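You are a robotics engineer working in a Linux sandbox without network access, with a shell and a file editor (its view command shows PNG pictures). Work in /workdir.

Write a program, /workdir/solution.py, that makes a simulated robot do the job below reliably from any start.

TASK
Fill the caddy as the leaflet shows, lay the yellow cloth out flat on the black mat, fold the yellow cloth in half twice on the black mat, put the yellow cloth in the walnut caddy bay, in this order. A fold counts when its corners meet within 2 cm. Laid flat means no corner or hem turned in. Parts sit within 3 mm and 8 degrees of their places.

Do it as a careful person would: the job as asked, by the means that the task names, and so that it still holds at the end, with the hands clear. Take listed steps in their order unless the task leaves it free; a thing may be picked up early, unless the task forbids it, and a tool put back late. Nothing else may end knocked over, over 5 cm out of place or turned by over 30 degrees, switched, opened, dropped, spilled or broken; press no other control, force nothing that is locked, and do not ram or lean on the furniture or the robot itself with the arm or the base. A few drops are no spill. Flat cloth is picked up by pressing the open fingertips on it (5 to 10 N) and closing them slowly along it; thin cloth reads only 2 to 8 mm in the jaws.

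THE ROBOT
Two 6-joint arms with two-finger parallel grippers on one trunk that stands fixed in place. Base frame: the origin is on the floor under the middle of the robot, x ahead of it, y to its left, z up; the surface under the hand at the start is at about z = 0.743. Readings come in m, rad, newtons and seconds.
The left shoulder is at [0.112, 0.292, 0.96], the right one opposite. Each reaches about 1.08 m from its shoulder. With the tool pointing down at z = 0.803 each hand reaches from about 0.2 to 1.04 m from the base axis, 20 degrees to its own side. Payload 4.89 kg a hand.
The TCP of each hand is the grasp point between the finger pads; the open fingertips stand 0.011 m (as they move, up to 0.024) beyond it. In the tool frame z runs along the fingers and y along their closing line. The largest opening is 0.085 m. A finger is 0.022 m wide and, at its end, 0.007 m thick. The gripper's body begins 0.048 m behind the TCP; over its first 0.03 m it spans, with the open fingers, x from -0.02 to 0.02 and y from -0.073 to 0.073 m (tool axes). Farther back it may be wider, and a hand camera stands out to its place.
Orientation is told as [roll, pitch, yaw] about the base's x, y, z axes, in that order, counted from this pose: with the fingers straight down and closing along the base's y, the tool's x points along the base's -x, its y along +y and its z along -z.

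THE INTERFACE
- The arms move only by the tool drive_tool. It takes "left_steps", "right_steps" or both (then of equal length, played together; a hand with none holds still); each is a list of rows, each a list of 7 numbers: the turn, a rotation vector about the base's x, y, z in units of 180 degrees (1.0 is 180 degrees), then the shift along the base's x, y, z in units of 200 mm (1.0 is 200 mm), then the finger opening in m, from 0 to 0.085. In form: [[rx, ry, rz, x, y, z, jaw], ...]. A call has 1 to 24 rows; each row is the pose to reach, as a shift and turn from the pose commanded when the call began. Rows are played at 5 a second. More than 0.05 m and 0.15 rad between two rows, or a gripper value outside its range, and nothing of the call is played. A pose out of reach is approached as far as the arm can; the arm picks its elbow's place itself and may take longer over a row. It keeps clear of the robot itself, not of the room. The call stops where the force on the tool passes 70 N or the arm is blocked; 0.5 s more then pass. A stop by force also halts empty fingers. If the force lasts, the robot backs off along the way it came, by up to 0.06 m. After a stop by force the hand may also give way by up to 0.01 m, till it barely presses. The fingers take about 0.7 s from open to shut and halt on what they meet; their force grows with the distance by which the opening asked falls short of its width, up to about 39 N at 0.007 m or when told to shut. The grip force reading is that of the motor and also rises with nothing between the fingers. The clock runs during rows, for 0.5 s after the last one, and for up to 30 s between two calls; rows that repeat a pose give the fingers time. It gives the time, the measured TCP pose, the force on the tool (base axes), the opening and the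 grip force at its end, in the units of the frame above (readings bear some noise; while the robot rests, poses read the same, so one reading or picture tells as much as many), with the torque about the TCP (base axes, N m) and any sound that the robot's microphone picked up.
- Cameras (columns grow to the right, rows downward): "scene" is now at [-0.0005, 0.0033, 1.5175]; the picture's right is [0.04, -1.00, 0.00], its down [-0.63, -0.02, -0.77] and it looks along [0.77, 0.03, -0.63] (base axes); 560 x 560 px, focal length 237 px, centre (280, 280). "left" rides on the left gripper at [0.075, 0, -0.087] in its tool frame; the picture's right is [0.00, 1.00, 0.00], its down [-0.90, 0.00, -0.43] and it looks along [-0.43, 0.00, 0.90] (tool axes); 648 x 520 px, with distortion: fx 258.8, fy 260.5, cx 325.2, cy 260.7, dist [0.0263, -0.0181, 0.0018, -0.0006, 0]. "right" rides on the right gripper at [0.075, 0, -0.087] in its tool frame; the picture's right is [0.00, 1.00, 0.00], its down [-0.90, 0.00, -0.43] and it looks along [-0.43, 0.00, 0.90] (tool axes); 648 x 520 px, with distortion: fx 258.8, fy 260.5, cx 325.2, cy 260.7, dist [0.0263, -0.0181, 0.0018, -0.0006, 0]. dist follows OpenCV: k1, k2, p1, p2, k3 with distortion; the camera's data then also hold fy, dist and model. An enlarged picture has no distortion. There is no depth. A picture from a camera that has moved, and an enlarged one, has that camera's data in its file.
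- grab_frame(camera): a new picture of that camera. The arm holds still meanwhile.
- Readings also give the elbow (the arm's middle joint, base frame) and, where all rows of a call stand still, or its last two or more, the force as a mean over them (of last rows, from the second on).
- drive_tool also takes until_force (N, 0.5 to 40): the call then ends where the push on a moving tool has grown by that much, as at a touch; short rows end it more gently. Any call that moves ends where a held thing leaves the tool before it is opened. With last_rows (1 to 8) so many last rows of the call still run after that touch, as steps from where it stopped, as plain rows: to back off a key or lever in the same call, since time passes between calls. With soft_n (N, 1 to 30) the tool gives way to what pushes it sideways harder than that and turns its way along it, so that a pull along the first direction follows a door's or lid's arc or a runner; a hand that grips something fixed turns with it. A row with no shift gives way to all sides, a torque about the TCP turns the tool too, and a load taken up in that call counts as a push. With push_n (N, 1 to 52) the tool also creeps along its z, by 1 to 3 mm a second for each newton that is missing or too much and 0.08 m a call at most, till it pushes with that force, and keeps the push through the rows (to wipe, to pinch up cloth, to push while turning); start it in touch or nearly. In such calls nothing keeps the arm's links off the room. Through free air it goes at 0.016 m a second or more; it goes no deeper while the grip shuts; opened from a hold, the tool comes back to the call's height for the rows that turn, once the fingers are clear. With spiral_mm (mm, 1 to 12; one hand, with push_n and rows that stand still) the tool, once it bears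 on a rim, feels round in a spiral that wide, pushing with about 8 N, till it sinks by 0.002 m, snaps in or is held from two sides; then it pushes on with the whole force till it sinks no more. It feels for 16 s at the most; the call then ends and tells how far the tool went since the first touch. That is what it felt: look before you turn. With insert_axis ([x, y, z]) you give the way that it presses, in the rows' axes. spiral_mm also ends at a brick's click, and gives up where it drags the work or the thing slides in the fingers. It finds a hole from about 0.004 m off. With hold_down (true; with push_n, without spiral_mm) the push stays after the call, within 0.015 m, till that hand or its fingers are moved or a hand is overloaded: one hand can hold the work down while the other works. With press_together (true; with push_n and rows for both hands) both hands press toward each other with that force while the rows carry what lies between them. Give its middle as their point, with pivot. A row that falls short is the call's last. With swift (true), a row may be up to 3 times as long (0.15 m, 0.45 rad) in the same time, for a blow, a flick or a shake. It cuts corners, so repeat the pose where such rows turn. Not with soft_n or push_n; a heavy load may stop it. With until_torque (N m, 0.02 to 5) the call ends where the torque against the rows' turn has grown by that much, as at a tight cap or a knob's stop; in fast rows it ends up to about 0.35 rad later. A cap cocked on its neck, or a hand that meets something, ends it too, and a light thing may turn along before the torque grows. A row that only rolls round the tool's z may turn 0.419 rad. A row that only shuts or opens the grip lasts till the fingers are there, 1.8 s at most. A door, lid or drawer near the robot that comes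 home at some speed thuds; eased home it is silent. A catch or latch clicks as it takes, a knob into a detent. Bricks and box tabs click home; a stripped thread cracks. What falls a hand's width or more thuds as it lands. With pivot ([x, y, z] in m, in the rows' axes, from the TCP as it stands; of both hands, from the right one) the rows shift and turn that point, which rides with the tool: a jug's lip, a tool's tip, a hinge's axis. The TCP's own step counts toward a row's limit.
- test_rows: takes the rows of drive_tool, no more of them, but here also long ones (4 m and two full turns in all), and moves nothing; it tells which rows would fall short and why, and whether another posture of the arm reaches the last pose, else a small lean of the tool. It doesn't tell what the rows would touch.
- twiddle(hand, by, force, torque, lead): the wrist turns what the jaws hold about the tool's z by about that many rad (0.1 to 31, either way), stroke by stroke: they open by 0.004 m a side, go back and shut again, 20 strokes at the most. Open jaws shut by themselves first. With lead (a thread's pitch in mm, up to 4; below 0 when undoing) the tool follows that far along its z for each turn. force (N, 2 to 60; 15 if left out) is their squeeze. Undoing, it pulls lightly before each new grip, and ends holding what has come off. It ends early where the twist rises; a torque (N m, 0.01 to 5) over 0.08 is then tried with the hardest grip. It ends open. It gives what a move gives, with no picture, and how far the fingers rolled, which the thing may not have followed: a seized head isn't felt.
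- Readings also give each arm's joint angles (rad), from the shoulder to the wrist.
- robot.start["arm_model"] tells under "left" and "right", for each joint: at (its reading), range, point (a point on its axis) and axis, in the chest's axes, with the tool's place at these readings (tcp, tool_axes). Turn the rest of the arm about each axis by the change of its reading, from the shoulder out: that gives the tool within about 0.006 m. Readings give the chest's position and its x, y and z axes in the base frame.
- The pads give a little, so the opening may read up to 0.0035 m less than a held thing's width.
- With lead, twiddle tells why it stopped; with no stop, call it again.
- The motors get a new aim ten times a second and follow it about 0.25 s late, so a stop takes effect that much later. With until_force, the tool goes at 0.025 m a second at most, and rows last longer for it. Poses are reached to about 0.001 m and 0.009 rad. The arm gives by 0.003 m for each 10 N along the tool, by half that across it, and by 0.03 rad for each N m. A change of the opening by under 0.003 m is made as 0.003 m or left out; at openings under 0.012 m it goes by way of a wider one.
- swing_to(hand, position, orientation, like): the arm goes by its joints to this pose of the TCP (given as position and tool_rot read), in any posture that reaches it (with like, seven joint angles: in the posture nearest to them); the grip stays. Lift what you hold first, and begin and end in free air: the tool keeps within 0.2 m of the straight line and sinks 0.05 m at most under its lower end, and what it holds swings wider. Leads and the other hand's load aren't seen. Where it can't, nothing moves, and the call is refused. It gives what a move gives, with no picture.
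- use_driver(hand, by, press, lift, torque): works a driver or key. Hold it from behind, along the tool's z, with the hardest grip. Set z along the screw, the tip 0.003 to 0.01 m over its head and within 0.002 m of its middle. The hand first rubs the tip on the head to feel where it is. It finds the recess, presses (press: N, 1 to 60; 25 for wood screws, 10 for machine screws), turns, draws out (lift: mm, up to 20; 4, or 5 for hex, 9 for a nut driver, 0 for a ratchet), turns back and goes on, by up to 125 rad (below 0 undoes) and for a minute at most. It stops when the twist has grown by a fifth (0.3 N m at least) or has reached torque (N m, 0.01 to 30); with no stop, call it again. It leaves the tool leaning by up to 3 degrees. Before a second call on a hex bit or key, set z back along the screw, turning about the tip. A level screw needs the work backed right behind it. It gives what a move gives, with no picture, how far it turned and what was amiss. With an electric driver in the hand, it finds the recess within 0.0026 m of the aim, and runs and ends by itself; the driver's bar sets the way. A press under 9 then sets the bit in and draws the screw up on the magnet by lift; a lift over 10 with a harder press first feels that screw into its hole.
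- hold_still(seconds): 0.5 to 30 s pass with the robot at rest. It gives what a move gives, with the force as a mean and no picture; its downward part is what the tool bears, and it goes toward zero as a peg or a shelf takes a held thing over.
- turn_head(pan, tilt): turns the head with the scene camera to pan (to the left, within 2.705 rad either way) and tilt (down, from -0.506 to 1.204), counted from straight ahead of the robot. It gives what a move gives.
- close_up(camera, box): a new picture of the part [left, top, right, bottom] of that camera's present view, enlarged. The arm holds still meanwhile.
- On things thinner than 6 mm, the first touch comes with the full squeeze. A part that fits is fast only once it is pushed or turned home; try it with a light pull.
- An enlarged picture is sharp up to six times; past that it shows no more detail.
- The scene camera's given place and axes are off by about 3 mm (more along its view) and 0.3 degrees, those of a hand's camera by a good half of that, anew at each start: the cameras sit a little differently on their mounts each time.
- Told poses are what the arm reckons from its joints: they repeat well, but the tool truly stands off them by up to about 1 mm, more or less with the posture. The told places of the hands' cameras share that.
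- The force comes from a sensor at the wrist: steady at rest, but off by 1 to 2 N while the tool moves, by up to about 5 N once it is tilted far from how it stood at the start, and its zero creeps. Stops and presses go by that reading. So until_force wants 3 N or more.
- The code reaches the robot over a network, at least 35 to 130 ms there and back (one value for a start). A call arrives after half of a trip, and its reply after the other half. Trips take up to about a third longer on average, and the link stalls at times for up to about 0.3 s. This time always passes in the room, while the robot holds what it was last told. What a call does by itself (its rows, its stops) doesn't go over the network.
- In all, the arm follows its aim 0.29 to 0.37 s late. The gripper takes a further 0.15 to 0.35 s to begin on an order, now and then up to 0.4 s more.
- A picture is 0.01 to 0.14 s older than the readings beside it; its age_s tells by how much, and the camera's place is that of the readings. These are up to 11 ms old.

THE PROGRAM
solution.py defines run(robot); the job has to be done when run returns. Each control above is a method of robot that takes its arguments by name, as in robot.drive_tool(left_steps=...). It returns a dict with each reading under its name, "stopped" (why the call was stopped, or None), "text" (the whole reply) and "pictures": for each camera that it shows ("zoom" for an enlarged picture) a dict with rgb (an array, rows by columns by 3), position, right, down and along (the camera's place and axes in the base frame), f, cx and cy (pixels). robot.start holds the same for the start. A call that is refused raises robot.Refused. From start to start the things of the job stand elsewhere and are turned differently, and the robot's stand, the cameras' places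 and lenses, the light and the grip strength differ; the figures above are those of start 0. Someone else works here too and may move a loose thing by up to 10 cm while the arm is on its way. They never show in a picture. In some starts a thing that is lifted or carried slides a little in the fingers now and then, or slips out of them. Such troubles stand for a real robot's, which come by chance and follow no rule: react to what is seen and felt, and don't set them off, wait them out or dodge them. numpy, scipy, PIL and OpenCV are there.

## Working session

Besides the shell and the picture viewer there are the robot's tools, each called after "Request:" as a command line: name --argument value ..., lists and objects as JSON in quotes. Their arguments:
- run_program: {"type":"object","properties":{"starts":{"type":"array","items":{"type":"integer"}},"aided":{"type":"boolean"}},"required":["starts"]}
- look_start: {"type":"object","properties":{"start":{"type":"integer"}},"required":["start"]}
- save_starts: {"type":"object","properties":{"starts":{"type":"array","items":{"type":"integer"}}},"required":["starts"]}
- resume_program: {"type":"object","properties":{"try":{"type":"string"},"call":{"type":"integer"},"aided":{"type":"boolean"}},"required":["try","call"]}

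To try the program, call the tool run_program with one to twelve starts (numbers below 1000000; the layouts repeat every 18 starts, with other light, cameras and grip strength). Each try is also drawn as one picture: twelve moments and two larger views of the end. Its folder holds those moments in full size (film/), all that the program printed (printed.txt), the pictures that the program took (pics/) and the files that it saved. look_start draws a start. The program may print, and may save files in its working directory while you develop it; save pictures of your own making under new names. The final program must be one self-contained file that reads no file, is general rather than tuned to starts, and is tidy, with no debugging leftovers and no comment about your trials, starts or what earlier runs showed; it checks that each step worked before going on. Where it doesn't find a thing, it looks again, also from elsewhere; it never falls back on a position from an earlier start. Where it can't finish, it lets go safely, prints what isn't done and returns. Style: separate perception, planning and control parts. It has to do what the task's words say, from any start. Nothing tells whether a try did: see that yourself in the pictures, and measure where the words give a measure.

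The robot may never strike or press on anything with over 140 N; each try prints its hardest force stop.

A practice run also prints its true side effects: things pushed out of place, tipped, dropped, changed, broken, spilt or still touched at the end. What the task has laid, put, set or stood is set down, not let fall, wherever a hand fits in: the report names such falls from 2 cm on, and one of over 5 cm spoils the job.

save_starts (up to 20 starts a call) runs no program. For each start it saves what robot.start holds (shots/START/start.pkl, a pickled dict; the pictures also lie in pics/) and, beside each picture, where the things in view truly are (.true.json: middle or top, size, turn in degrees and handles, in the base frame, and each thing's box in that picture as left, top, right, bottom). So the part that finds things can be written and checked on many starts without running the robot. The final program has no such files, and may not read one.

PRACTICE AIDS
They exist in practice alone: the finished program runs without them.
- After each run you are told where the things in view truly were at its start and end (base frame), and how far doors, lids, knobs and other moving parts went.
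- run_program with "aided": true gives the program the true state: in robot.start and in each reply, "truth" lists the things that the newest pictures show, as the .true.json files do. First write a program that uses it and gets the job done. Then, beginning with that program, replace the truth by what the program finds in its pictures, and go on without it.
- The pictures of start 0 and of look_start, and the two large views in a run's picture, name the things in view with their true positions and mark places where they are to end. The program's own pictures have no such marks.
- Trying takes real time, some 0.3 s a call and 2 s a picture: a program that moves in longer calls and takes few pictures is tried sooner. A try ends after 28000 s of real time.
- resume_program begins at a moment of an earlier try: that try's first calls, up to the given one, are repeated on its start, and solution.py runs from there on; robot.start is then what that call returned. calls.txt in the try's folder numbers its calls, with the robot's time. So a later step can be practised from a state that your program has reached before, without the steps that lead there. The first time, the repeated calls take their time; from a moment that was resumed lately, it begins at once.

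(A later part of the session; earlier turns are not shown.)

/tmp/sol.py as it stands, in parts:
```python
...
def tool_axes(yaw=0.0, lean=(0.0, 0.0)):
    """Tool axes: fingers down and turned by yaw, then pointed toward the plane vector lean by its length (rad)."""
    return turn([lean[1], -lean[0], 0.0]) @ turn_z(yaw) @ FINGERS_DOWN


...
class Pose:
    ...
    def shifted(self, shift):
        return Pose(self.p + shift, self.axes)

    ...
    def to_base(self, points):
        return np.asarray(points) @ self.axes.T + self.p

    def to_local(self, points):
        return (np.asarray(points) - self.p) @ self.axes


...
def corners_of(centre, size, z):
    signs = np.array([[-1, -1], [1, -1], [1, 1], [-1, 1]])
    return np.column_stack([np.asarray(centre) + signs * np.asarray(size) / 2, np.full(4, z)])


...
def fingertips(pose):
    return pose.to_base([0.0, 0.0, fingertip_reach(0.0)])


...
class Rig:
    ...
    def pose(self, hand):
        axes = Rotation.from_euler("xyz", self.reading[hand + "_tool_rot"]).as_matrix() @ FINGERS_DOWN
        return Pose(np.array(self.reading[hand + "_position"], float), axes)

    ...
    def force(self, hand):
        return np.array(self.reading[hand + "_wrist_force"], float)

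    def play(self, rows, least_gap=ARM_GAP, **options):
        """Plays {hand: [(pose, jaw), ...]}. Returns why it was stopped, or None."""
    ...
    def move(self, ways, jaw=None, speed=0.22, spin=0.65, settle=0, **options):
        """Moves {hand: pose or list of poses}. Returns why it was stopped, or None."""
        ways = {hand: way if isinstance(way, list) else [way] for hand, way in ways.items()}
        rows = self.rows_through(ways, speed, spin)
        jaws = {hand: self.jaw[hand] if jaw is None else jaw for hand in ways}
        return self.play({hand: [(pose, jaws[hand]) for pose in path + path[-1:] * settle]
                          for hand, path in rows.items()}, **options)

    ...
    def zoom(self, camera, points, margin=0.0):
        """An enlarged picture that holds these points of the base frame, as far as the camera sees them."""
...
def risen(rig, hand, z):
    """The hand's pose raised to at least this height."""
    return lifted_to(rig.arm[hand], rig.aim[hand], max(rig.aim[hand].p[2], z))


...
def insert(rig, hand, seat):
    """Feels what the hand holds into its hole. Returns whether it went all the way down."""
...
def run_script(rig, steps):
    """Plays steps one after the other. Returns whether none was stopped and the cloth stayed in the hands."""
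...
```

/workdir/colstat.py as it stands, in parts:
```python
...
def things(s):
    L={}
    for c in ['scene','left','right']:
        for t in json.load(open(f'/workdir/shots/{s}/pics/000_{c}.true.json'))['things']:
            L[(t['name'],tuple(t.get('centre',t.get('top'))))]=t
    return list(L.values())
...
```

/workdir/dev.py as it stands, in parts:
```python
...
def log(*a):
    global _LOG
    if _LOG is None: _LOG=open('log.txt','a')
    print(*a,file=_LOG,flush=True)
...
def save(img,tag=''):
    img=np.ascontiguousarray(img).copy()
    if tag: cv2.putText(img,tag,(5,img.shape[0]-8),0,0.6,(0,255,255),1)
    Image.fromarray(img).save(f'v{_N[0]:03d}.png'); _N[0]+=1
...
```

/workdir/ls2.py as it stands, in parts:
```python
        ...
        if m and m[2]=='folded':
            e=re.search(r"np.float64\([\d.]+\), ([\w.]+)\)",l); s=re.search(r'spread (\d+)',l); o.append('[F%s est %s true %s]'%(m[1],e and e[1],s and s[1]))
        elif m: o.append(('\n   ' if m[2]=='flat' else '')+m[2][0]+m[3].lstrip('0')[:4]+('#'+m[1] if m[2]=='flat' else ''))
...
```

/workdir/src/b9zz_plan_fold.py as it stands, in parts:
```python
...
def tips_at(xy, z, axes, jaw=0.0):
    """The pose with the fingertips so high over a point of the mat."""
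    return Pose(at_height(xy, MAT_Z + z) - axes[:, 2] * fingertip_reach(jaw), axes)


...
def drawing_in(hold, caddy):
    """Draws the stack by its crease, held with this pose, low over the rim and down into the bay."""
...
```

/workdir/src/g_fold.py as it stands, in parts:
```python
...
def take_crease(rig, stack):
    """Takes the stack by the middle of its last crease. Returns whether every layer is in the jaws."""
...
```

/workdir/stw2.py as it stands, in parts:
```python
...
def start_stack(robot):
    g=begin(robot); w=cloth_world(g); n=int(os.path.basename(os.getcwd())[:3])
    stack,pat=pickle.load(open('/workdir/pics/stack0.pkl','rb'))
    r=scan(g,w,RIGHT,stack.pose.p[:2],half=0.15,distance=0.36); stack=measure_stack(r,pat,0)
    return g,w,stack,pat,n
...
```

```bash
cd /workdir; cat ls3.py; python3 ls3.py 090 | cut -c1-220; python3 ls3.py 080 | cut -c1-220; grep -h ">> stack\|folded" runs/090_start*/log.txt | cut -c1-200 | sed 's/np.float64//g; s/array//g; s/\.0//g; s/ //g' | head -70
```

```text
import sys,re,glob,ast,numpy as np
for d in sorted(glob.glob('runs/%s_*'%sys.argv[1])):
    H=None; C=None; last=None
    for l in open(d+'/log.txt'):
        if not l.startswith('>>'): continue
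        l=l[3:].strip()
        if l.startswith('halved'):
            k=ast.literal_eval(l[7:]); T=np.array(k['true']); H=k; P=''
        elif l.startswith('corner'):
            at=[int(float(x)) for x in re.search(r'array\(\[ *([-\d.]+), *([-\d.]+)',l).groups()]; C=(at,ast.literal_eval(re.search(r"'true': (\[\[.*\]\])",l)[1]))
        elif l.startswith('plough'): P+=' P%.1f'%(float(re.search(r"'w': ([\d.]+)",l)[1])*1000)
        elif l.startswith('stack'): S=ast.literal_eval(l[6:])
        elif re.match(r'\d+ folded',l) and H:
            z=[int(x.split(',')[2]) for x in re.search(r'spread \d+: (.*) @',l)[1].split()]
            T=np.array(H['true']); t=np.array(S['true']); z=np.array(z)
            # order: left pair then right pair; neighbours in own order share a hem
            L=[i for i in range(4) if T[i,1]>0]; R=[i for i in range(4) if T[i,1]<0]
            if len(L)!=2: continue
            if not P: order=sorted(L,key=lambda i:z[i]); order+=sorted(R,key=lambda i:z[i])
            ref=t[order[0]]
            f=lambda a:'%d,%d'%tuple(a)
            s=' '.join('%-9s'%(f(t[i]-ref)+'/%d'%z[i]) for i in order)
            if not P: print(d[-3:],'%3s'%l.split()[0],'fold ',s,'| halved',' '.join(f(T[i]) for i in order),'| seen',f(C[0]),' '.join(f(C[1][i]) for i in order[:2]))
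            else: print(d[-3:],'%3s'%l.split()[0],' bay ',s,P)
216  89 fold  0,0/1     -2,6/1    -15,21/1  -5,11/8   | halved 131,149 134,147 126,-146 133,-152 | seen 144,137 141,129 140,135
216  90  bay  0,0/4     -2,5/4    -7,4/5    4,-14/9    P4.5
216 112 fold  0,0/7     1,2/8     -5,22/5   -1,-13/20 | halved 127,143 128,143 131,-149 133,-149 | seen 136,143 128,135 131,137
216 113 fold  0,0/7     1,2/8     -6,22/5   -1,-13/20 | halved 127,143 128,143 131,-149 133,-149 | seen 136,143 128,135 131,137
218  73 fold  0,0/2     -1,-1/5   -7,-5/3   -1,-2/8   | halved 133,148 130,146 131,-147 134,-150 | seen 135,144 133,142 131,140
218  74  bay  0,0/4     -1,0/10   -6,-22/6  -3,-20/11  P7.6
218  87 fold  0,0/1     -6,-4/2   -14,21/8  -9,14/12  | halved 133,148 124,139 131,-145 131,-149 | seen 138,142 137,140 129,131
221  61 fold  0,0/2     -1,-2/3   -4,11/3   2,3/9     | halved 135,146 133,148 131,-150 134,-151 | seen 135,141 135,141 134,139
221  62  bay  0,0/6     0,0/7     0,1/8     3,-18/9    P4.8
221  77 fold  0,0/1     0,-1/2    -11,16/5  -10,11/5  | halved 134,147 132,151 133,-146 134,-148 | seen 134,144 134,145 133,144
222  99 fold  0,0/1     -5,-12/2  -15,13/6  -7,-1/18  | halved 131,147 125,137 128,-149 132,-149 | seen 135,143 133,141 129,127
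224  77 fold  0,0/1     2,-4/2    4,-10/2   -2,6/7    | halved 131,145 134,142 134,-144 131,-152 | seen 134,146 132,142 134,137
224  78  bay  0,0/4     2,-3/5    1,-20/6   -2,1/9     P3.6 P4.0
224  89 fold  0,0/7     3,-4/7    -13,14/6  -6,1/6    | halved 126,151 127,149 131,-145 127,-141 | seen 132,146 129,144 130,139
226  70 fold  0,0/1     -1,-3/2   -3,6/7    0,-3/14   | halved 132,150 129,150 134,-146 133,-148 | seen 136,144 135,145 133,142
226  71  bay  0,0/5     -1,-2/7   0,-2/10   -1,-19/15  P3.3 P3.3 P4.1
227  68 fold  0,0/1     0,-3/1    -14,19/2  -8,7/8    | halved 133,149 131,150 131,-149 134,-146 | seen 136,144 135,144 135,140
227  93 fold  0,0/1     1,0/6     -15,13/2  -7,4/9    | halved 131,146 129,153 128,-144 132,-145 | seen 135,145 132,144 132,143
230  64 fold  0,0/1     0,-1/2    -7,6/1    -1,0/2    | halved 131,150 132,149 128,-146 131,-148 | seen 134,143 134,143 133,142
230  65  bay  0,0/4     1,-1/5    -2,-4/6   7,-20/4    P4.8
230  96 fold  0,0/1     -1,-6/2   -29,-9/3  -7,-2/18  | halved 132,148 130,144 113,-134 131,-151 | seen 136,141 136,140 135,133
231  68 fold  0,0/1     2,-4/2    -12,14/6  1,-25/12  | halved 131,149 132,146 132,-150 121,-132 | seen 137,141 135,139 137,134
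231  84 fold  0,0/1     3,1/2     -2,-2/4   -4,6/5    | halved 133,144 133,150 130,-144 129,-146 | seen 138,141 135,137 137,137
231  85  bay  0,0/4     5,-4/6    -1,-3/8   -2,1/8     P5.2
232  75 fold  0,0/1     3,-3/1    -4,-3/2   1,-5/11   | halved 130,147 133,147 130,-142 134,-148 | seen 136,140 133,138 136,139
232  76  bay  0,0/8     0,0/4     -3,-16/6  0,-18/13   P4.7
233 101 fold  0,0/1     -1,-3/4   -1,-6/6   -10,8/14  | halved 133,150 132,150 133,-146 133,-144 | seen 135,146 134,146 135,142
233 113 fold  0,0/1     0,-5/2    -7,3/6    -100,-137/12 | halved 133,146 132,143 131,-154 132,-152 | seen 134,144 134,143 134,137
233 114 fold  0,0/1     0,-5/2    -7,3/6    -100,-137/12 | halved 133,146 132,143 131,-154 132,-152 | seen 134,144 134,143 134,137
233 121 fold  0,0/1     -2,-5/8   -12,7/7   -8,-3/15  | halved 133,147 130,144 129,-147 132,-151 | seen 134,142 134,142 132,135
181  81 fold  0,0/2     6,-10/2   7,-9/3    2,0/13    | halved 131,148 130,146 133,-150 132,-143 | seen 143,142 134,141 141,131
181  82 fold  0,0/4     -22,24/4  -16,20/4  -34,33/15 | halved 131,148 130,146 133,-150 132,-143 | seen 143,142 134,141 141,131
183  75 fold  0,0/1     1,-2/2    -1,2/2    4,-7/9    | halved 132,150 133,148 132,-149 133,-148 | seen 135,144 134,144 135,141
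183  76 fold  0,0/4     -28,30/7  -36,24/15 -38,35/15 | halved 132,150 133,148 133,-148 132,-149 | seen 135,144 134,144 135,141
183  86 fold  0,0/1     0,-2/5    -12,2/2   1,-4/17   | halved 131,149 131,149 126,-141 133,-149 | seen 133,144 131,142 132,140
184  67 fold  0,0/1     -3,-1/2   -7,-6/3   0,-6/8    | halved 132,150 130,150 127,-135 134,-147 | seen 135,146 135,144 132,143
184  68 fold  0,0/4     7,-9/4    -21,-1/7  -15,-6/11 | halved 130,150 132,150 127,-135 134,-147 | seen 135,146 132,143 135,144
188  64 fold  0,0/1     0,-12/6   -131,-148/9 -11,6/16  | halved 133,148 132,140 134,-143 131,-150 | seen 133,144 133,144 133,131
188  65 fold  0,0/1     0,-12/6   -131,-148/9 -11,5/16  | halved 133,148 132,140 134,-143 131,-150 | seen 133,144 133,144 133,131
190  74 fold  0,0/1     -4,-5/2   1,-4/4    -6,4/5    | halved 134,150 131,146 133,-149 130,-147 | seen 134,142 135,143 131,138
190  75 fold  0,0/4     11,-17/4  2,1/4     4,-3/6    | halved 131,146 134,150 130,-147 133,-149 | seen 134,142 131,138 135,143
192  76 fold  0,0/1     1,-5/2    -5,4/10   6,-25/19  | halved 133,144 130,145 132,-152 134,-152 | seen 136,142 134,139 133,134
192  77 fold  0,0/1     1,-5/2    -6,5/10   7,-24/19  | halved 133,144 130,145 132,-152 134,-152 | seen 136,142 134,139 133,134
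197  63 fold  0,0/1     2,-2/1    7,-2/1    12,-14/3  | halved 131,147 132,146 132,-151 135,-144 | seen 136,146 132,145 133,142
>>stack{'top':[72,72],'tips':[[69,70],[56,79]],'true':[[73,58],[71,64],[68,69],[58,79]]}
>>89folded0.25[]{'stack':(([150.,159.]),(0.93),018)}spread26:22,154,121,160,118,165,89,176,1@816
>>stack{'top':[79,59],'tips':[[77,57],[69,73]],'true':[[71,70],[69,75],[75,56],[64,74]]}
>>90folded0.26[]{'stack':(([151.,150.]),(0.98),018)}spread21:15,-254,413,-249,418,-268,98,-249,5@827
>>stack{'top':False,'tips':[[67,72],[64,77]],'true':[[70,54],[71,56],[69,41],[65,76]]}
>>112folded0.25[]{'stack':(([149.,152.]),(0.96),inf)}spread35:11,160,712,162,810,147,205,182,5@1127
>>stack{'top':False,'tips':[[72,56],[64,77]],'true':[[70,55],[71,57],[69,42],[64,77]]}
>>113folded0.25[]{'stack':(([149.,153.]),(0.96),inf)}spread35:11,160,712,162,810,147,205,182,5@1131
>>stack{'top':[76,66],'tips':[[74,64],[72,65]],'true':[[74,65],[73,64],[67,60],[73,63]]}
>>73folded0.23[]{'stack':(([150.,135.]),(0.99),009)}spread9:14,167,213,166,57,162,313,165,8@684
>>stack{'top':[75,51],'tips':[[75,70],[74,71]],'true':[[74,69],[73,69],[68,47],[71,49]]}
>>74folded0.25[]{'stack':(([150.,153.]),(0.97),021)}spread22:27,-247,426,-247,1019,-268,622,-267,11@695
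>>stack{'top':[72,75],'tips':[[78,55],[64,78]],'true':[[64,77],[72,52],[78,56],[69,70]]}
>>87folded0.26[]{'stack':(([151.,154.]),(0.96),027)}spread27:3,185,812,160,218,165,18,178,12@909
>>stack{'top':[76,70],'tips':[[74,68],[66,75]],'true':[[67,76],[73,68],[71,65],[70,63]]}
>>61folded0.25[]{'stack':(([149.,151.]),(0.96),013)}spread13:11,177,317,169,915,166,214,164,3@541
>>stack{'top':[76,58],'tips':[[71,74],[70,75]],'true':[[70,75],[73,56],[70,74],[70,74]]}
>>62folded0.25[]{'stack':(([148.,151.]),(0.99),019)}spread19:12,-248,815,-267,912,-249,612,-249,7@552
>>stack{'top':[72,71],'tips':[[76,56],[65,74]],'true':[[66,76],[77,59],[77,60],[67,71]]}
>>77folded0.25[]{'stack':(([155.,151.]),(0.95),021)}spread21:2,186,514,169,214,170,14,181,5@798
>>stack{'top':[75,63],'tips':[[76,59],[59,77]],'true':[[76,62],[69,61],[61,75],[71,50]]}
>>99folded0.25[]{'stack':(([151.,156.]),(0.94),025)}spread27:14,166,17,165,18-1,179,610,154,2@988
>>stack{'top':[77,62],'tips':[[70,75],[69,76]],'true':[[69,76],[75,60],[71,70],[73,66]]}
>>77folded0.25[]{'stack':(([149.,152.]),(0.97),017)}spread17:105,176,7111,160,2107,170,1109,166,2@821
>>stack{'top':[74,51],'tips':[[73,65],[70,73]],'true':[[71,71],[74,50],[73,70],[75,67]]}
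>>78folded0.26[]{'stack':(([149.,152.]),(0.98),022)}spread22:16,-251,918,-273,618,-253,420,-256,5@837
>>stack{'top':[71,67],'tips':[[76,60],[59,78]],'true':[[60,79],[67,66],[73,65],[76,61]]}
>>89folded0.25[]{'stack':(([150.,156.]),(0.95),024)}spread24:91,186,698,173,6104,172,7107,168,7@1024
>>stack{'top':[60,74],'tips':[[74,67],[68,75]],'true':[[73,70],[73,67],[70,76],[72,67]]}
>>70folded0.25[]{'stack':(([149.,155.]),(0.92),017)}spread9:-23,160,1-23,157,14-26,166,7-24,157,2@643
>>stack{'top':[73,61],'tips':[[73,70],[71,74]],'true':[[74,75],[73,56],[74,73],[73,73]]}
>>71folded0.25[]{'stack':(([148.,152.]),(0.99),015)}spread19:13,-249,512,-268,1513,-251,1012,-251,7@662
>>stack{'top':[68,72],'tips':[[72,55],[57,77]],'true':[[59,79],[65,67],[73,60],[73,57]]}
>>68folded0.25[]{'stack':(([151.,155.]),(0.94),027)}spread26:-18,185,2-12,173,8-4,166,1-4,163,1@598
>>stack{'top':[69,68],'tips':[[75,62],[54,76]],'true':[[75,64],[74,64],[67,68],[59,77]]}
>>93folded0.26[]{'stack':(([152.,157.]),(0.95),025)}spread21:-6,166,6-7,166,1-14,170,9-22,179,2@984
>>stack{'top':[77,70],'tips':[[74,64],[66,73]],'true':[[75,67],[68,74],[74,68],[75,68]]}
>>64folded0.26[]{'stack':(([151.,152.]),(0.97),012)}spread10:14,167,27,174,113,168,214,168,1@558
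>>stack{'top':[81,55],'tips':[[78,48],[69,72]],'true':[[72,72],[69,69],[78,53],[71,73]]}
>>65folded0.26[]{'stack':(([153.,152.]),(0.98),025)}spread21:15,-247,512,-250,621,-266,414,-246,4@569
>>stack{'top':[75,69],'tips':[[74,67],[70,71]],'true':[[75,63],[76,69],[69,67],[47,60]]}
>>96folded0.25[]{'stack':(([150.,152.]),(0.97),01)}spread30:15,159,216,165,19,163,18-13,156,3@1041
>>stack{'top':[78,68],'tips':[[72,60],[59,79]],'true':[[71,64],[72,39],[59,78],[73,60]]}
>>68folded0.25[]{'stack':(([149.,154.]),(0.96),024)}spread41:15,164,116,139,123,178,617,160,2@615
>>stack{'top':[74,72],'tips':[[74,69],[68,75]],'true':[[75,70],[72,69],[70,67],[68,75]]}
>>84folded0.26[]{'stack':(([148.,152.]),(0.99),01)}spread9:18,163,215,162,113,160,411,168,5@856
>>stack{'top':[75,71],'tips':[[76,67],[67,73]],'true':[[76,67],[71,71],[70,68],[69,72]]}
>>85folded0.25[]{'stack':(([150.,152.]),(0.96),011)}spread9:18,-268,613,-264,412,-267,811,-263,8@867
>>stack{'top':[75,75],'tips':[[73,70],[68,73]],'true':[[66,72],[70,75],[73,72],[71,70]]}
>>75folded0.26[]{'stack':(([148.,152.]),(1),01)}spread7:9,164,213,167,116,164,114,162,11@675
>>stack{'top':[76,62],'tips':[[72,72],[71,73]],'true':[[69,58],[72,74],[72,74],[72,56]]}
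>>76folded0.26[]{'stack':(([150.,152.]),(0.99),013)}spread18:10,-264,614,-248,814,-248,413,-266,13@686
>>stack{'top':[80,58],'tips':[[75,62],[65,77]],'true':[[75,60],[76,66],[75,63],[66,74]]}
>>101folded0.25[]{'stack':(([149.,152.]),(0.97),025)}spread17:109,168,6110,174,1109,171,4100,182,14@793
>>stack{'top':False,'tips':[[74,69],[67,76]],'true':[[68,75],[-25,-65],[75,72],[75,67]]}
>>113folded0.25[]{'stack':(([150.,152.]),(0.97),inf)}spread170:102,174,69,34,12109,171,1109,166,2@990
>>stack{'top':False,'tips':[[75,69],[68,76]],'true':[[68,75],[-25,-65],[75,72],[75,67]]}
>>114folded0.25[]{'stack':(([150.,153.]),(0.97),inf)}spread170:102,174,69,34,12109,171,1109,166,2@994
>>stack{'top':[74,72],'tips':[[74,67],[63,77]],'true':[[75,70],[67,67],[63,77],[73,65]]}
>>121folded0.26[]{'stack':(([150.,154.]),(0.97),016)}spread16:109,170,1101,167,1597,177,7107,165,8@1121
```

```bash
cd /workdir; sed -n '/^class World/,/^def /p' src/b9_plan_parts.py; sed -n 60,111p src/b1_kit.py; sed -n '/^class ArmModel/,$p' src/a_geometry.py
```

```text
class World:
    """What is known of the table: the fixed things, the loose ones, the parts set in, and points on all else."""

    def __init__(self, bench):
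        self.bench = bench
        self.loose, self.seated, self.empty_holes = [], [], list(HOLES)
        self.leftover = np.zeros((0, 3))

    def seat(self, part, hole):
        self.loose = [thing for thing in self.loose if thing is not part]
        self.seated.append(part)
        self.empty_holes.remove(hole)

    def move_caddy(self, pose):
        for part in self.seated:
            part.pose = pose @ self.bench.caddy.inverse() @ part.pose
        self.bench.caddy = pose

    def obstacles(self, but=None):
        things = [thing.points() for thing in self.loose + self.seated if thing is not but]
        return np.vstack([furniture_points(self.bench), self.leftover, *things])


def room(arm, body, pose, obstacles, girth=0.07):
    bite: float = 0.0

    @property
    def height(self):
        return self.profile[-1][0] / 1000

    @property
    def is_round(self):
        return len(self.profile[0][1]) == 1

    @property
    def is_reversible(self):
        return len(self.profile) == 2

    def size_at(self, height):
        heights, sizes = [row[0] for row in self.profile], np.array([row[1] for row in self.profile])
        return np.array([np.interp(height * 1000, heights, column) for column in sizes.T]) / 1000


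OIL = Kind("oil bottle", ((0, (34,), "amber"), (23.5, (34,), "amber"), (56, (34,), "white"), (62, (34,), "amber"),
                          (73, (18.5,), "amber"), (88, (18.5,), "black")), "black", 0.045, 0.015)
SOAP = Kind("soap bottle", ((0, (28,), "white"), (23, (28,), "white"), (48, (28,), "mint"), (54, (28,), "white"),
                            (66, (18,), "white"), (80, (18.4,), "green")), "green", 0.038, 0.015)
PEN = Kind("pen", ((0, (13,), "white"), (58, (13,), "white"), (58.1, (14,), "blue"), (88, (14,), "blue")), "blue", 0.070, 0.014)
CORK = Kind("cork block", ((0, (22, 50), "cork"), (46, (22, 50), "cork")), "cork", 0.033, 0.013)
TIN = Kind("wax tin", ((0, (44.5,), "olive"), (26, (44.5,), "olive"), (26.1, (45.6,), "olive"), (36, (45.6,), "olive")),
           "lid", 0.029, 0.010)
APPLICATOR = Kind("applicator", ((0, (35,), "felt"), (14, (35,), "felt"), (21, (35,), "beech"), (28, (20,), "beech"),
                                 (41, (25.4,), "beech"), (50, (21,), "beech")), "beech", 0.040, 0.012)
STICK = Kind("filler stick", ((0, (13, 13), "umber"), (52, (13, 13), "umber")), "umber", 0.038, 0.014)
HOLDER = Kind("pen holder", ((0, (170, 44), "pine"), (24, (170, 44), "pine")), "pine")


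@dataclass(frozen=True)
class Hole:
    """A hole in the caddy's own frame (x toward its back), and the kind of part that belongs in it."""
    kind: Kind
    centre: tuple
    size: tuple


HOLES = (  # in the order of the leaflet's steps
    Hole(OIL, (0.1281, 0.0764), (0.035,)),
    Hole(SOAP, (0.1300, 0.0202), (0.029,)),
    Hole(CORK, (0.1340, -0.0763), (0.023, 0.051)),
    Hole(PEN, (0.1340, -0.0280), (0.014,)),
    Hole(APPLICATOR, (0.0779, 0.0202), (0.036,)),
    Hole(TIN, (0.0779, 0.0775), (0.0455,)),
    Hole(STICK, (0.0739, -0.0241), (0.014, 0.014)),
    Hole(STICK, (0.0739, -0.0571), (0.014, 0.014)),
    Hole(STICK, (0.0739, -0.0901), (0.014, 0.014)),
)
class ArmModel:
    """Closed-form reach of one arm, with the lengths taken from the robot's own arm model."""

    def __init__(self, model, chest):
        points = np.array(model["point"]) + chest
        tcp = np.array(model["tcp"]) + chest
        normal = unit(model["axis"][1])

        def in_plane(v):
            return float(np.linalg.norm(v - normal * (v @ normal)))

        self.base = points[0]
        self.upper, self.fore = in_plane(points[3] - points[1]), in_plane(points[4] - points[3])
        self.offset = float((tcp - self.base) @ normal)
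        tool_z = np.array(model["tool_axes"])[2]
        self.hand = float((tcp - points[5]) @ tool_z)
        self.wrist = in_plane(tcp - self.hand * tool_z - points[5])
        self.roll_limit = model["range"][6][1] - 0.05

    def azimuth(self, point):
        reach = point[:2] - self.base[:2]
        return bearing(reach) - np.arcsin(np.clip(self.offset / np.linalg.norm(reach), -1, 1))

    def posture(self, pose):
        """The reach to spare (negative where the pose can't be taken) and the wrist's two joint centres."""
        centre = pose.p - self.hand * pose.axes[:, 2]
        azimuth = self.azimuth(centre)
        radial, normal = at_height(heading(azimuth), 0), at_height(heading(azimuth + np.pi / 2), 0)
        link = np.cross(pose.axes[:, 2], normal)
        if np.linalg.norm(link) < 0.3:
            return -1.0, centre, centre
        link = unit(link)
        first = centre - self.wrist * link
        span = np.hypot((first - self.base) @ radial, first[2] - self.base[2])
        spare = min(self.upper + self.fore - 0.003 - span, span - 0.16)
        return (spare if abs(self.roll(pose)) < self.roll_limit else -1.0), centre, first - self.offset * normal

    def roll(self, pose):
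        """The angle of the last joint, counted like a yaw."""
        normal = at_height(heading(self.azimuth(pose.p - self.hand * pose.axes[:, 2]) + np.pi / 2), 0)
        link = np.cross(pose.axes[:, 2], normal)
        return float(np.arctan2(-pose.axes[:, 1] @ link, -pose.axes[:, 0] @ link))

    def capsules(self, pose, jaw):
        """The forearm, the wrist and the hand as rows of two end points and a radius."""
        _, centre, first = self.posture(pose)
        normal = at_height(heading(self.azimuth(centre) + np.pi / 2), 0) * np.sign(self.offset)
        second = first + abs(self.offset) * normal
        span = max(dist(first, self.base), 1e-3)
        along = (span ** 2 + self.upper ** 2 - self.fore ** 2) / (2 * span)
        line = unit(first - self.base)
        elbow = self.base + line * along + unit(UP - line * line[2]) * np.sqrt(max(self.upper ** 2 - along ** 2, 0.0))
        link = unit(centre - second)
        arm = [(elbow, elbow + 0.15 * normal, 0.062), (elbow, first, 0.043), (first - 0.015 * normal, second, 0.044),
               (second - 0.015 * link, centre, 0.044)]
        tip, half = fingertip_reach(jaw), jaw / 2 + 0.004
        hand = [((0, 0, -self.hand - 0.02), (0, 0, -0.1), 0.044), ((0.083, 0, -0.1), (0.04, 0, -0.13), 0.031),
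                ((-0.045, 0, -0.1), (-0.045, 0, -0.145), 0.02), ((0, -0.04 - half / 3, -0.07), (0, 0.04 + half / 3, -0.07), 0.025),
                ((0, half, tip - 0.008), (0, half + 0.008, -0.06), 0.014), ((0, -half, tip - 0.008), (0, -half - 0.008, -0.06), 0.014)]
        return np.array([[*a, *b, r] for a, b, r in arm] + [[*pose.to_base(a), *pose.to_base(b), r] for a, b, r in hand])

    def spare(self, pose):
        return self.posture(pose)[0]

    def reaches(self, *poses):
        return all(self.spare(pose) > 0 for pose in poses)

    def leaning(self, point, yaw, lean=(0.0, 0.0), spare=0.01):
        """The pose at this point, leaning away from the shoulder no more than the reach asks."""
        outward = heading(self.azimuth(point))
        poses = [Pose(np.array(point, float), tool_axes(yaw, lean + outward * extra)) for extra in np.arange(0, 1.45, 0.05)]
        return next((pose for pose in poses if self.spare(pose) > spare), max(poses, key=self.spare))

    def angles(self, pose):
        """Yaw and lean of a pose, with the yaw counted the way round that the wrist can go."""
        yaw, lean = yaw_and_lean(pose.axes)
        ahead = self.azimuth(pose.p - self.hand * pose.axes[:, 2]) + self.roll(pose)
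        return np.array([ahead + wrap(yaw - ahead), *lean])

    def between(self, start, goal, count):
        """So many even steps from one pose to another."""
        first, last = self.angles(start), self.angles(goal)
        shares = np.arange(1, count + 1) / count
        return [Pose(start.p + share * (goal.p - start.p), tool_axes(yaw, lean))
                for share, (yaw, *lean) in zip(shares, first + shares[:, None] * (last - first))]

    def turning(self, start, goal):
        """The angle that the way between two poses would turn through at its fastest rate."""
        frames = [pose.axes for pose in [start, *self.between(start, goal, 6)]]
        return 6 * max(np.linalg.norm(cv2.Rodrigues(b @ a.T)[0]) for a, b in zip(frames, frames[1:]))


def capsule_gap(first, second):
    """The least gap between two sets of capsules."""
    a, b = first[:, None, 0:3], second[None, :, 0:3]
    u, v = first[:, None, 3:6] - a, second[None, :, 3:6] - b
    uu, uv, vv, uw, vw = (np.sum(p * q, -1) for p, q in ((u, u), (u, v), (v, v), (u, a - b), (v, a - b)))
    s = np.clip((uv * vw - vv * uw) / np.maximum(uu * vv - uv ** 2, 1e-12), 0, 1)
    t = np.clip((uv * s + vw) / np.maximum(vv, 1e-12), 0, 1)
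    s = np.clip((uv * t - uw) / np.maximum(uu, 1e-12), 0, 1)
    gaps = np.linalg.norm(a + s[..., None] * u - b - t[..., None] * v, axis=-1)
    return float(np.min(gaps - first[:, None, 6] - second[None, :, 6]))


def slab(x, stations):
    """Corners of a convex piece that spans +-x, from (z, y from, y to) stations."""
    return np.array([[sx * x, y, z] for z, *ys in stations for y in ys for sx in (-1, 1)])


def finger_pieces(jaw):
    """The fingers, their links and the palm as convex pieces in the tool frame."""
    tip, half = fingertip_reach(jaw), jaw / 2
    finger = [slab(0.011, [(tip, half, half + 0.007), (tip - 0.02, half, half + 0.009)]),
              slab(0.011, [(tip - 0.02, half, half + 0.009), (tip - 0.038, half, half + 0.014)]),
              slab(0.0195, [(tip - 0.039, half + 0.002, half + 0.015), (tip - 0.055, half - 0.004, half + 0.031),
                            (-0.078, 0.006, 0.060 + 0.3 * half), (-0.095, 0.006, 0.045)])]
    palm = [slab(0.02, [(-0.048, -0.02, 0.02), (-0.09, -0.045, 0.045)])]
    return finger + [piece * (1, -1, 1) for piece in finger] + palm


def hand_pieces(jaw):
    """The whole hand with its camera as convex pieces in the tool frame."""
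    ring = np.array([[*heading(a) * 0.043, z] for a in np.arange(8) * np.pi / 4 for z in (-0.072, -0.2)])
    camera = slab(0.021, [(-0.08, -0.018, 0.018), (-0.125, -0.018, 0.018)]) + (0.083, 0, 0)
    plug = slab(0.012, [(-0.095, -0.018, 0.018), (-0.15, -0.018, 0.018)]) - (0.05, 0, 0)
    return finger_pieces(jaw) + [ring, camera, plug]
```

```bash
cd /workdir; ls runs | tail -2; cp -r src src_bak_0240; cat > tdy.py <<'E'
from stw2 import *
import dev
def local(w):
    C=np.array(SPY[0].things['yellow cloth']['own_corners']); return np.array([w.bench.caddy.to_local(c) for c in C])
def at(w,x,y,z,jaw=0.0,lean=(0,0)): return w.bench.caddy@tips_at((x,y),z+0.003,tool_axes(0.0,lean),jaw)
def tr(g,w,tag):
    g.move({RIGHT:risen(g,RIGHT,MAT_Z+0.1)})
    v=g.zoom(RIGHT,w.bench.caddy.to_base(corners_of(BAY_CENTRE,(0.2,0.2),BAY_Z)))
    C=local(w); log('>> T %-9s sp %2d/%2d'%(tag,spatial.distance.pdist(C[:,:2]).max()*1000,spatial.distance.pdist(C).max()*1000),' '.join('%d,%d,%d'%tuple(np.round((x-(0,0,BAY_Z))*1000)) for x in C))
    save(cv2.resize(v.rgb,(420,340),interpolation=cv2.INTER_AREA),tag)
def drag(g,w,x,y,dx,dy,force):
    g.move({RIGHT:[at(w,x,y,0.06),at(w,x,y,0.02)]},jaw=0.008); g.move({RIGHT:at(w,x,y,0.007)},speed=0.06)
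    g.play({RIGHT:[(g.aim[RIGHT],0.008)]*5},push_n=force); z=fingertips(g.pose(RIGHT))[2]-BAY_Z; F=g.force(RIGHT)
    g.move({RIGHT:g.aim[RIGHT].shifted(w.bench.caddy.axes@[dx,dy,0])},speed=0.025,settle=1)
    log('>> drag z %.1f'%(z*1000),F,g.force(RIGHT)); tr(g,w,'A%d,%d,%d'%(dx*1000,dy*1000,force))
def wipe(g,w,x,y0,y1,z):
    g.move({RIGHT:[at(w,x,y0,0.06),at(w,x,y0,0.025)]},jaw=0.0); g.move({RIGHT:at(w,x,y0,z)},speed=0.06); F=g.force(RIGHT)
    g.move({RIGHT:at(w,x,y1,z)},speed=0.06,settle=1); log('>> wipe',F,g.force(RIGHT)); tr(g,w,'W%d'%(z*1000))
def run(robot):
    g,w,stack,pat,n=start_stack(robot)
    take_crease(g,stack); run_script(g,drawing_in(g.aim[RIGHT],w.bench.caddy)); tr(g,w,'stowed')
    def hem(): return local(w)[:,1].min()
    x=local(w)[:,0].mean()
    if n%2:
        drag(g,w,x-0.03,hem()-0.02,0,0.012,3)
        drag(g,w,x-0.03,hem()-0.02,0,-0.015,3)
        drag(g,w,x-0.03,hem()-0.02,0,0.015,1.5)
        drag(g,w,x-0.03,hem()-0.02,0,-0.015,1.5)
        drag(g,w,x-0.03,hem()-0.02,0,0.015,7)
    else:
        wipe(g,w,x-0.035,-0.06,0.07,0.009)
        wipe(g,w,x-0.035,-0.06,0.07,0.006)
        wipe(g,w,x-0.035,-0.06,0.07,0.004)
E
cat > solution.py <<'E'
import sys; sys.path.insert(0,'/workdir')
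from tdy import run
E
python3 -c "import tdy"
```

```text
090_start232
090_start233
```

Request:
resume_program --try "074_start0" --call 195 --aided true

```text
start 0: the program ran to its end; ended at 505 s after 47 calls; force stops 0; side effects: none; picture: runs/091_start0/film.png
truly, at the start (base frame, m): table oil bottle middle [0.774, 0.377, 0.784], turned -178.0 degrees; wood soap bottle middle [0.806, 0.225, 0.78], turned -103.0 degrees; touch up pen middle [0.813, 0.435, 0.792], turned -90.0 degrees; cork block middle [0.894, 0.285, 0.763], turned 140.0 degrees; wax tin middle [0.736, 0.256, 0.758], turned 47.0 degrees; wax applicator middle [0.879, 0.463, 0.765], turned 92.0 degrees; filler stick middle [0.839, 0.501, 0.766], turned -176.0 degrees; filler stick middle [0.669, 0.337, 0.766], turned -126.0 degrees; filler stick middle [0.958, 0.379, 0.766], turned -73.0 degrees; yellow cloth middle [0.576, 0.372, 0.762], its own corners [[0.529, 0.411, 0.741], [0.563, 0.317, 0.741], [0.535, 0.358, 0.789], [0.609, 0.491, 0.741]], 20% lying open; black mat top [0.662, 0.015, 0.743], turned -90.0 degrees; walnut caddy bay top [0.601, -0.305, 0.746], turned -90.0 degrees; pen holder middle [0.747, 0.435, 0.752], turned -90.0 degrees; walnut caddy middle [0.657, -0.305, 0.757], turned -90.0 degrees
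truly, at the end (base frame, m): table oil bottle middle [0.774, 0.377, 0.784], turned -178.0 degrees; wood soap bottle middle [0.806, 0.225, 0.78], turned -103.0 degrees; touch up pen middle [0.813, 0.435, 0.792], turned -90.0 degrees; cork block middle [0.894, 0.285, 0.763], turned 140.0 degrees; wax tin middle [0.736, 0.256, 0.758], turned 47.0 degrees; wax applicator middle [0.879, 0.463, 0.765], turned 92.0 degrees; filler stick middle [0.839, 0.501, 0.766], turned -176.0 degrees; filler stick middle [0.669, 0.337, 0.766], turned -126.0 degrees; yellow cloth middle [0.601, -0.301, 0.749], its own corners [[0.679, -0.243, 0.752], [0.671, -0.229, 0.755], [0.668, -0.23, 0.752], [0.672, -0.23, 0.747]], 26% lying open; black mat top [0.662, 0.015, 0.743], turned -90.0 degrees; walnut caddy bay top [0.601, -0.305, 0.746], turned -90.0 degrees; walnut caddy middle [0.657, -0.305, 0.757], turned -90.0 degrees; pen holder middle [0.747, 0.435, 0.752], turned -90.0 degrees; leaflet middle [1.008, -0.028, 0.873], turned -91.0 degrees
```

```bash
cd /workdir; d=$(ls -d runs/* | tail -1); echo $d; grep -h ">>" $d/log.txt | cut -c1-200
```

```text
runs/091_start0
>> match {'score': 0.78}
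>> stack {'top': [77.0, 70.0], 'tips': [[75.0, 68.0], [69.0, 75.0]], 'true': [[74.0, 68.0], [70.0, 74.0], [68.0, 72.0], [72.0, 74.0]]}
>> plough {'w': 0.0042, 'rise': 0.011}
>> T stowed    sp 17/17 21,48,6 12,62,9 9,61,6 13,62,1
>> drag z 4.2 [ 0.4 -0.5  3.4] [ 0.2 -1.6  2.1]
>> T A0,12,3   sp 18/18 21,60,6 11,74,9 8,73,6 12,74,1
>> drag z 4.1 [ 0.1 -0.1  4.5] [0.2 1.5 4.9]
>> T A0,-15,3  sp 17/17 21,46,6 12,60,9 9,59,6 13,60,1
>> drag z 4.0 [ 0.2 -0.7  3.4] [ 0.7 -1.4  2.4]
>> T A0,15,1   sp 16/16 21,62,6 12,75,9 9,74,6 12,75,1
>> drag z 4.6 [0.4 0.5 1. ] [ 0.   0.5 -0.1]
>> T A0,-15,1  sp 17/17 22,48,6 14,62,9 11,61,6 15,61,1
>> drag z 3.8 [-1.3 -0.4  7. ] [-0.3 -2.2  6.9]
>> T A0,15,7   sp 17/17 22,63,6 14,77,9 11,76,6 15,76,1
```

```bash
cd /workdir; python3 - <<'E'
from PIL import Image
import glob
fs=sorted(glob.glob('runs/091_start0/v*.png')); print(fs)
a=Image.open(sorted(glob.glob('runs/091_start0/pics/*zoom*.png'))[2]); print(a.size); a.save('/tmp/m.png')
E
grep -c . runs/091_start0/log.txt; awk '/real/{s+=$4} END{print s}' runs/091_start0/log.txt; grep real runs/091_start0/log.txt | cut -c1-40 | awk '{printf "%s:%s:%s ",$2,$4,$5}'
```

```text
['runs/091_start0/v000.png', 'runs/091_start0/v001.png', 'runs/091_start0/v002.png', 'runs/091_start0/v003.png', 'runs/091_start0/v004.png', 'runs/091_start0/v005.png']
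(648, 520)
57
221.7
drive_tool:1.0:t=440.3 close_up:1.1:t=None drive_tool:1.2:t=442.2 close_up:0.9:t=None drive_tool:4.7:t=447.9 drive_tool:28.8:t=453.8 drive_tool:7.1:t=454.9 drive_tool:34.9:t=460.3 drive_tool:28.9:t=464.7 drive_tool:7.7:t=466.2 drive_tool:3.2:t=468.2 drive_tool:0.6:t=469.2 close_up:1.2:t=None drive_tool:1.9:t=471.0 drive_tool:2.5:t=472.1 drive_tool:6.3:t=473.9 drive_tool:7.3:t=475.4 drive_tool:3.5:t=476.6 close_up:0.9:t=None drive_tool:0.8:t=477.9 drive_tool:2.6:t=479.1 drive_tool:5.7:t=480.9 drive_tool:5.6:t=482.4 drive_tool:3.3:t=483.6 close_up:1.1:t=None drive_tool:0.8:t=485.0 drive_tool:2.3:t=486.2 drive_tool:5.3:t=487.9 drive_tool:5.5:t=489.5 drive_tool:3.5:t=490.6 close_up:1.0:t=None drive_tool:0.8:t=492.1 drive_tool:1.9:t=493.2 drive_tool:5.8:t=495.0 drive_tool:5.4:t=496.6 drive_tool:2.7:t=497.8 close_up:1.0:t=None drive_tool:0.9:t=499.2 drive_tool:2.1:t=500.3 drive_tool:6.3:t=502.1 drive_tool:7.6:t=503.6 drive_tool:4.2:t=504.8 close_up:1.8:t=None 
```

View /tmp/m.png

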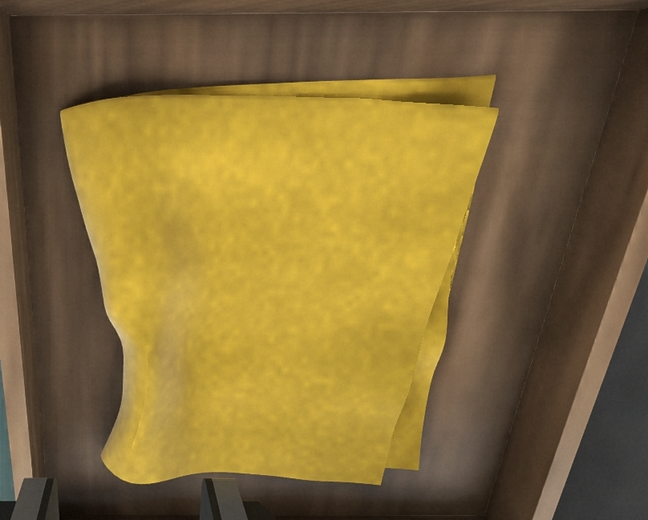

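```bash
cd /workdir; python3 - <<'E'
s=open('tdy.py').read()
s=s[:s.index('def run(robot)')]+'''def run(robot):
    g,w,stack,pat,n=start_stack(robot)
    if n%2: dev.PLOUGH_ASIDE=-0.025
    take_crease(g,stack); run_script(g,drawing_in(g.aim[RIGHT],w.bench.caddy)); tr(g,w,'stowed')
    x=local(w)[:,0].mean()
    if n%2==0:
        wipe(g,w,x-0.03,-0.066,0.05,0.008)
        wipe(g,w,x-0.03,-0.066,0.05,0.006)
'''
open('tdy.py','w').write(s)
E
```

```text
(no output)
```

Request:
resume_program --try "074_start0" --call 195 --aided true

```text
start 0: the program ran to its end; ended at 482 s after 27 calls; force stops 0; side effects: none; picture: runs/092_start0/film.png
truly, at the start (base frame, m): table oil bottle middle [0.774, 0.377, 0.784], turned -178.0 degrees; wood soap bottle middle [0.806, 0.225, 0.78], turned -103.0 degrees; touch up pen middle [0.813, 0.435, 0.792], turned -90.0 degrees; cork block middle [0.894, 0.285, 0.763], turned 140.0 degrees; wax tin middle [0.736, 0.256, 0.758], turned 47.0 degrees; wax applicator middle [0.879, 0.463, 0.765], turned 92.0 degrees; filler stick middle [0.839, 0.501, 0.766], turned -176.0 degrees; filler stick middle [0.669, 0.337, 0.766], turned -126.0 degrees; filler stick middle [0.958, 0.379, 0.766], turned -73.0 degrees; yellow cloth middle [0.576, 0.372, 0.762], its own corners [[0.529, 0.411, 0.741], [0.563, 0.317, 0.741], [0.535, 0.358, 0.789], [0.609, 0.491, 0.741]], 20% lying open; black mat top [0.662, 0.015, 0.743], turned -90.0 degrees; walnut caddy bay top [0.601, -0.305, 0.746], turned -90.0 degrees; pen holder middle [0.747, 0.435, 0.752], turned -90.0 degrees; walnut caddy middle [0.657, -0.305, 0.757], turned -90.0 degrees
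truly, at the end (base frame, m): table oil bottle middle [0.774, 0.377, 0.784], turned -178.0 degrees; wood soap bottle middle [0.806, 0.225, 0.78], turned -103.0 degrees; touch up pen middle [0.813, 0.435, 0.792], turned -90.0 degrees; cork block middle [0.894, 0.285, 0.763], turned 140.0 degrees; wax tin middle [0.736, 0.256, 0.758], turned 47.0 degrees; wax applicator middle [0.879, 0.463, 0.765], turned 92.0 degrees; filler stick middle [0.839, 0.501, 0.766], turned -176.0 degrees; filler stick middle [0.669, 0.337, 0.766], turned -126.0 degrees; yellow cloth middle [0.594, -0.249, 0.758], its own corners [[0.647, -0.204, 0.75], [0.651, -0.204, 0.749], [0.65, -0.204, 0.748], [0.651, -0.204, 0.747]], 18% lying open; black mat top [0.662, 0.015, 0.743], turned -90.0 degrees; walnut caddy bay top [0.601, -0.305, 0.746], turned -90.0 degrees; walnut caddy middle [0.657, -0.305, 0.757], turned -90.0 degrees; pen holder middle [0.747, 0.435, 0.752], turned -90.0 degrees; leaflet middle [1.008, -0.028, 0.873], turned -91.0 degrees
```

Request:
resume_program --try "074_start0" --call 195 --aided true

```text
start 0: the program ran to its end; ended at 468 s after 17 calls; force stops 0; side effects: none; picture: runs/093_start0/film.png
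truly, at the start (base frame, m): table oil bottle middle [0.774, 0.377, 0.784], turned -178.0 degrees; wood soap bottle middle [0.806, 0.225, 0.78], turned -103.0 degrees; touch up pen middle [0.813, 0.435, 0.792], turned -90.0 degrees; cork block middle [0.894, 0.285, 0.763], turned 140.0 degrees; wax tin middle [0.736, 0.256, 0.758], turned 47.0 degrees; wax applicator middle [0.879, 0.463, 0.765], turned 92.0 degrees; filler stick middle [0.839, 0.501, 0.766], turned -176.0 degrees; filler stick middle [0.669, 0.337, 0.766], turned -126.0 degrees; filler stick middle [0.958, 0.379, 0.766], turned -73.0 degrees; yellow cloth middle [0.576, 0.372, 0.762], its own corners [[0.529, 0.411, 0.741], [0.563, 0.317, 0.741], [0.535, 0.358, 0.789], [0.609, 0.491, 0.741]], 20% lying open; black mat top [0.662, 0.015, 0.743], turned -90.0 degrees; walnut caddy bay top [0.601, -0.305, 0.746], turned -90.0 degrees; pen holder middle [0.747, 0.435, 0.752], turned -90.0 degrees; walnut caddy middle [0.657, -0.305, 0.757], turned -90.0 degrees
truly, at the end (base frame, m): table oil bottle middle [0.774, 0.377, 0.784], turned -178.0 degrees; wood soap bottle middle [0.806, 0.225, 0.78], turned -103.0 degrees; touch up pen middle [0.813, 0.435, 0.792], turned -90.0 degrees; cork block middle [0.894, 0.285, 0.763], turned 140.0 degrees; wax tin middle [0.736, 0.256, 0.758], turned 47.0 degrees; wax applicator middle [0.879, 0.463, 0.765], turned 92.0 degrees; filler stick middle [0.839, 0.501, 0.766], turned -176.0 degrees; filler stick middle [0.669, 0.337, 0.766], turned -126.0 degrees; yellow cloth middle [0.597, -0.317, 0.751], its own corners [[0.664, -0.249, 0.752], [0.663, -0.245, 0.752], [0.66, -0.246, 0.75], [0.664, -0.242, 0.747]], 24% lying open; black mat top [0.662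, 0.015, 0.743], turned -90.0 degrees; walnut caddy bay top [0.601, -0.305, 0.746], turned -90.0 degrees; walnut caddy middle [0.657, -0.305, 0.757], turned -90.0 degrees; pen holder middle [0.747, 0.435, 0.752], turned -90.0 degrees
```

```bash
cd /workdir; for d in $(ls -d runs/* | tail -2); do echo $d; grep -h ">>" $d/log.txt | cut -c1-200; done; python3 - <<'E'
from PIL import Image
import glob
fs=sorted(glob.glob('runs/092_start0/v*.png'))+sorted(glob.glob('runs/093_start0/v*.png'))
m=Image.new('RGB',(840,680))
for i,f in enumerate(fs[:4]): m.paste(Image.open(f),(420*(i%2),340*(i//2)))
m.save('/tmp/m.png')
E
```

```text
runs/092_start0
>> match {'score': 0.7}
>> stack {'top': [78.0, 69.0], 'tips': [[75.0, 67.0], [69.0, 75.0]], 'true': [[74.0, 68.0], [70.0, 74.0], [68.0, 72.0], [72.0, 74.0]]}
>> plough {'w': 0.0061, 'rise': 0.011}
>> T stowed    sp  6/ 8 17,55,7 15,59,7 13,58,5 15,61,1
>> wipe [ 0.  -0.4  0.2] [ 0.4 -1.  -0.2]
>> T W8        sp 15/15 2,80,5 11,70,7 10,67,5 12,69,1
>> wipe [ 0.7 -0.1  0.8] [-0.2 -1.6  2. ]
>> T W6        sp  4/ 5 -10,102,4 -6,102,3 -7,102,2 -6,102,1
runs/093_start0
>> match {'score': 0.74}
>> stack {'top': [77.0, 70.0], 'tips': [[75.0, 68.0], [69.0, 75.0]], 'true': [[74.0, 69.0], [69.0, 75.0], [67.0, 73.0], [71.0, 75.0]]}
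>> plough {'w': 0.0042, 'rise': 0.011}
>> T stowed    sp  7/ 8 7,57,6 6,61,6 3,60,4 7,64,1
```

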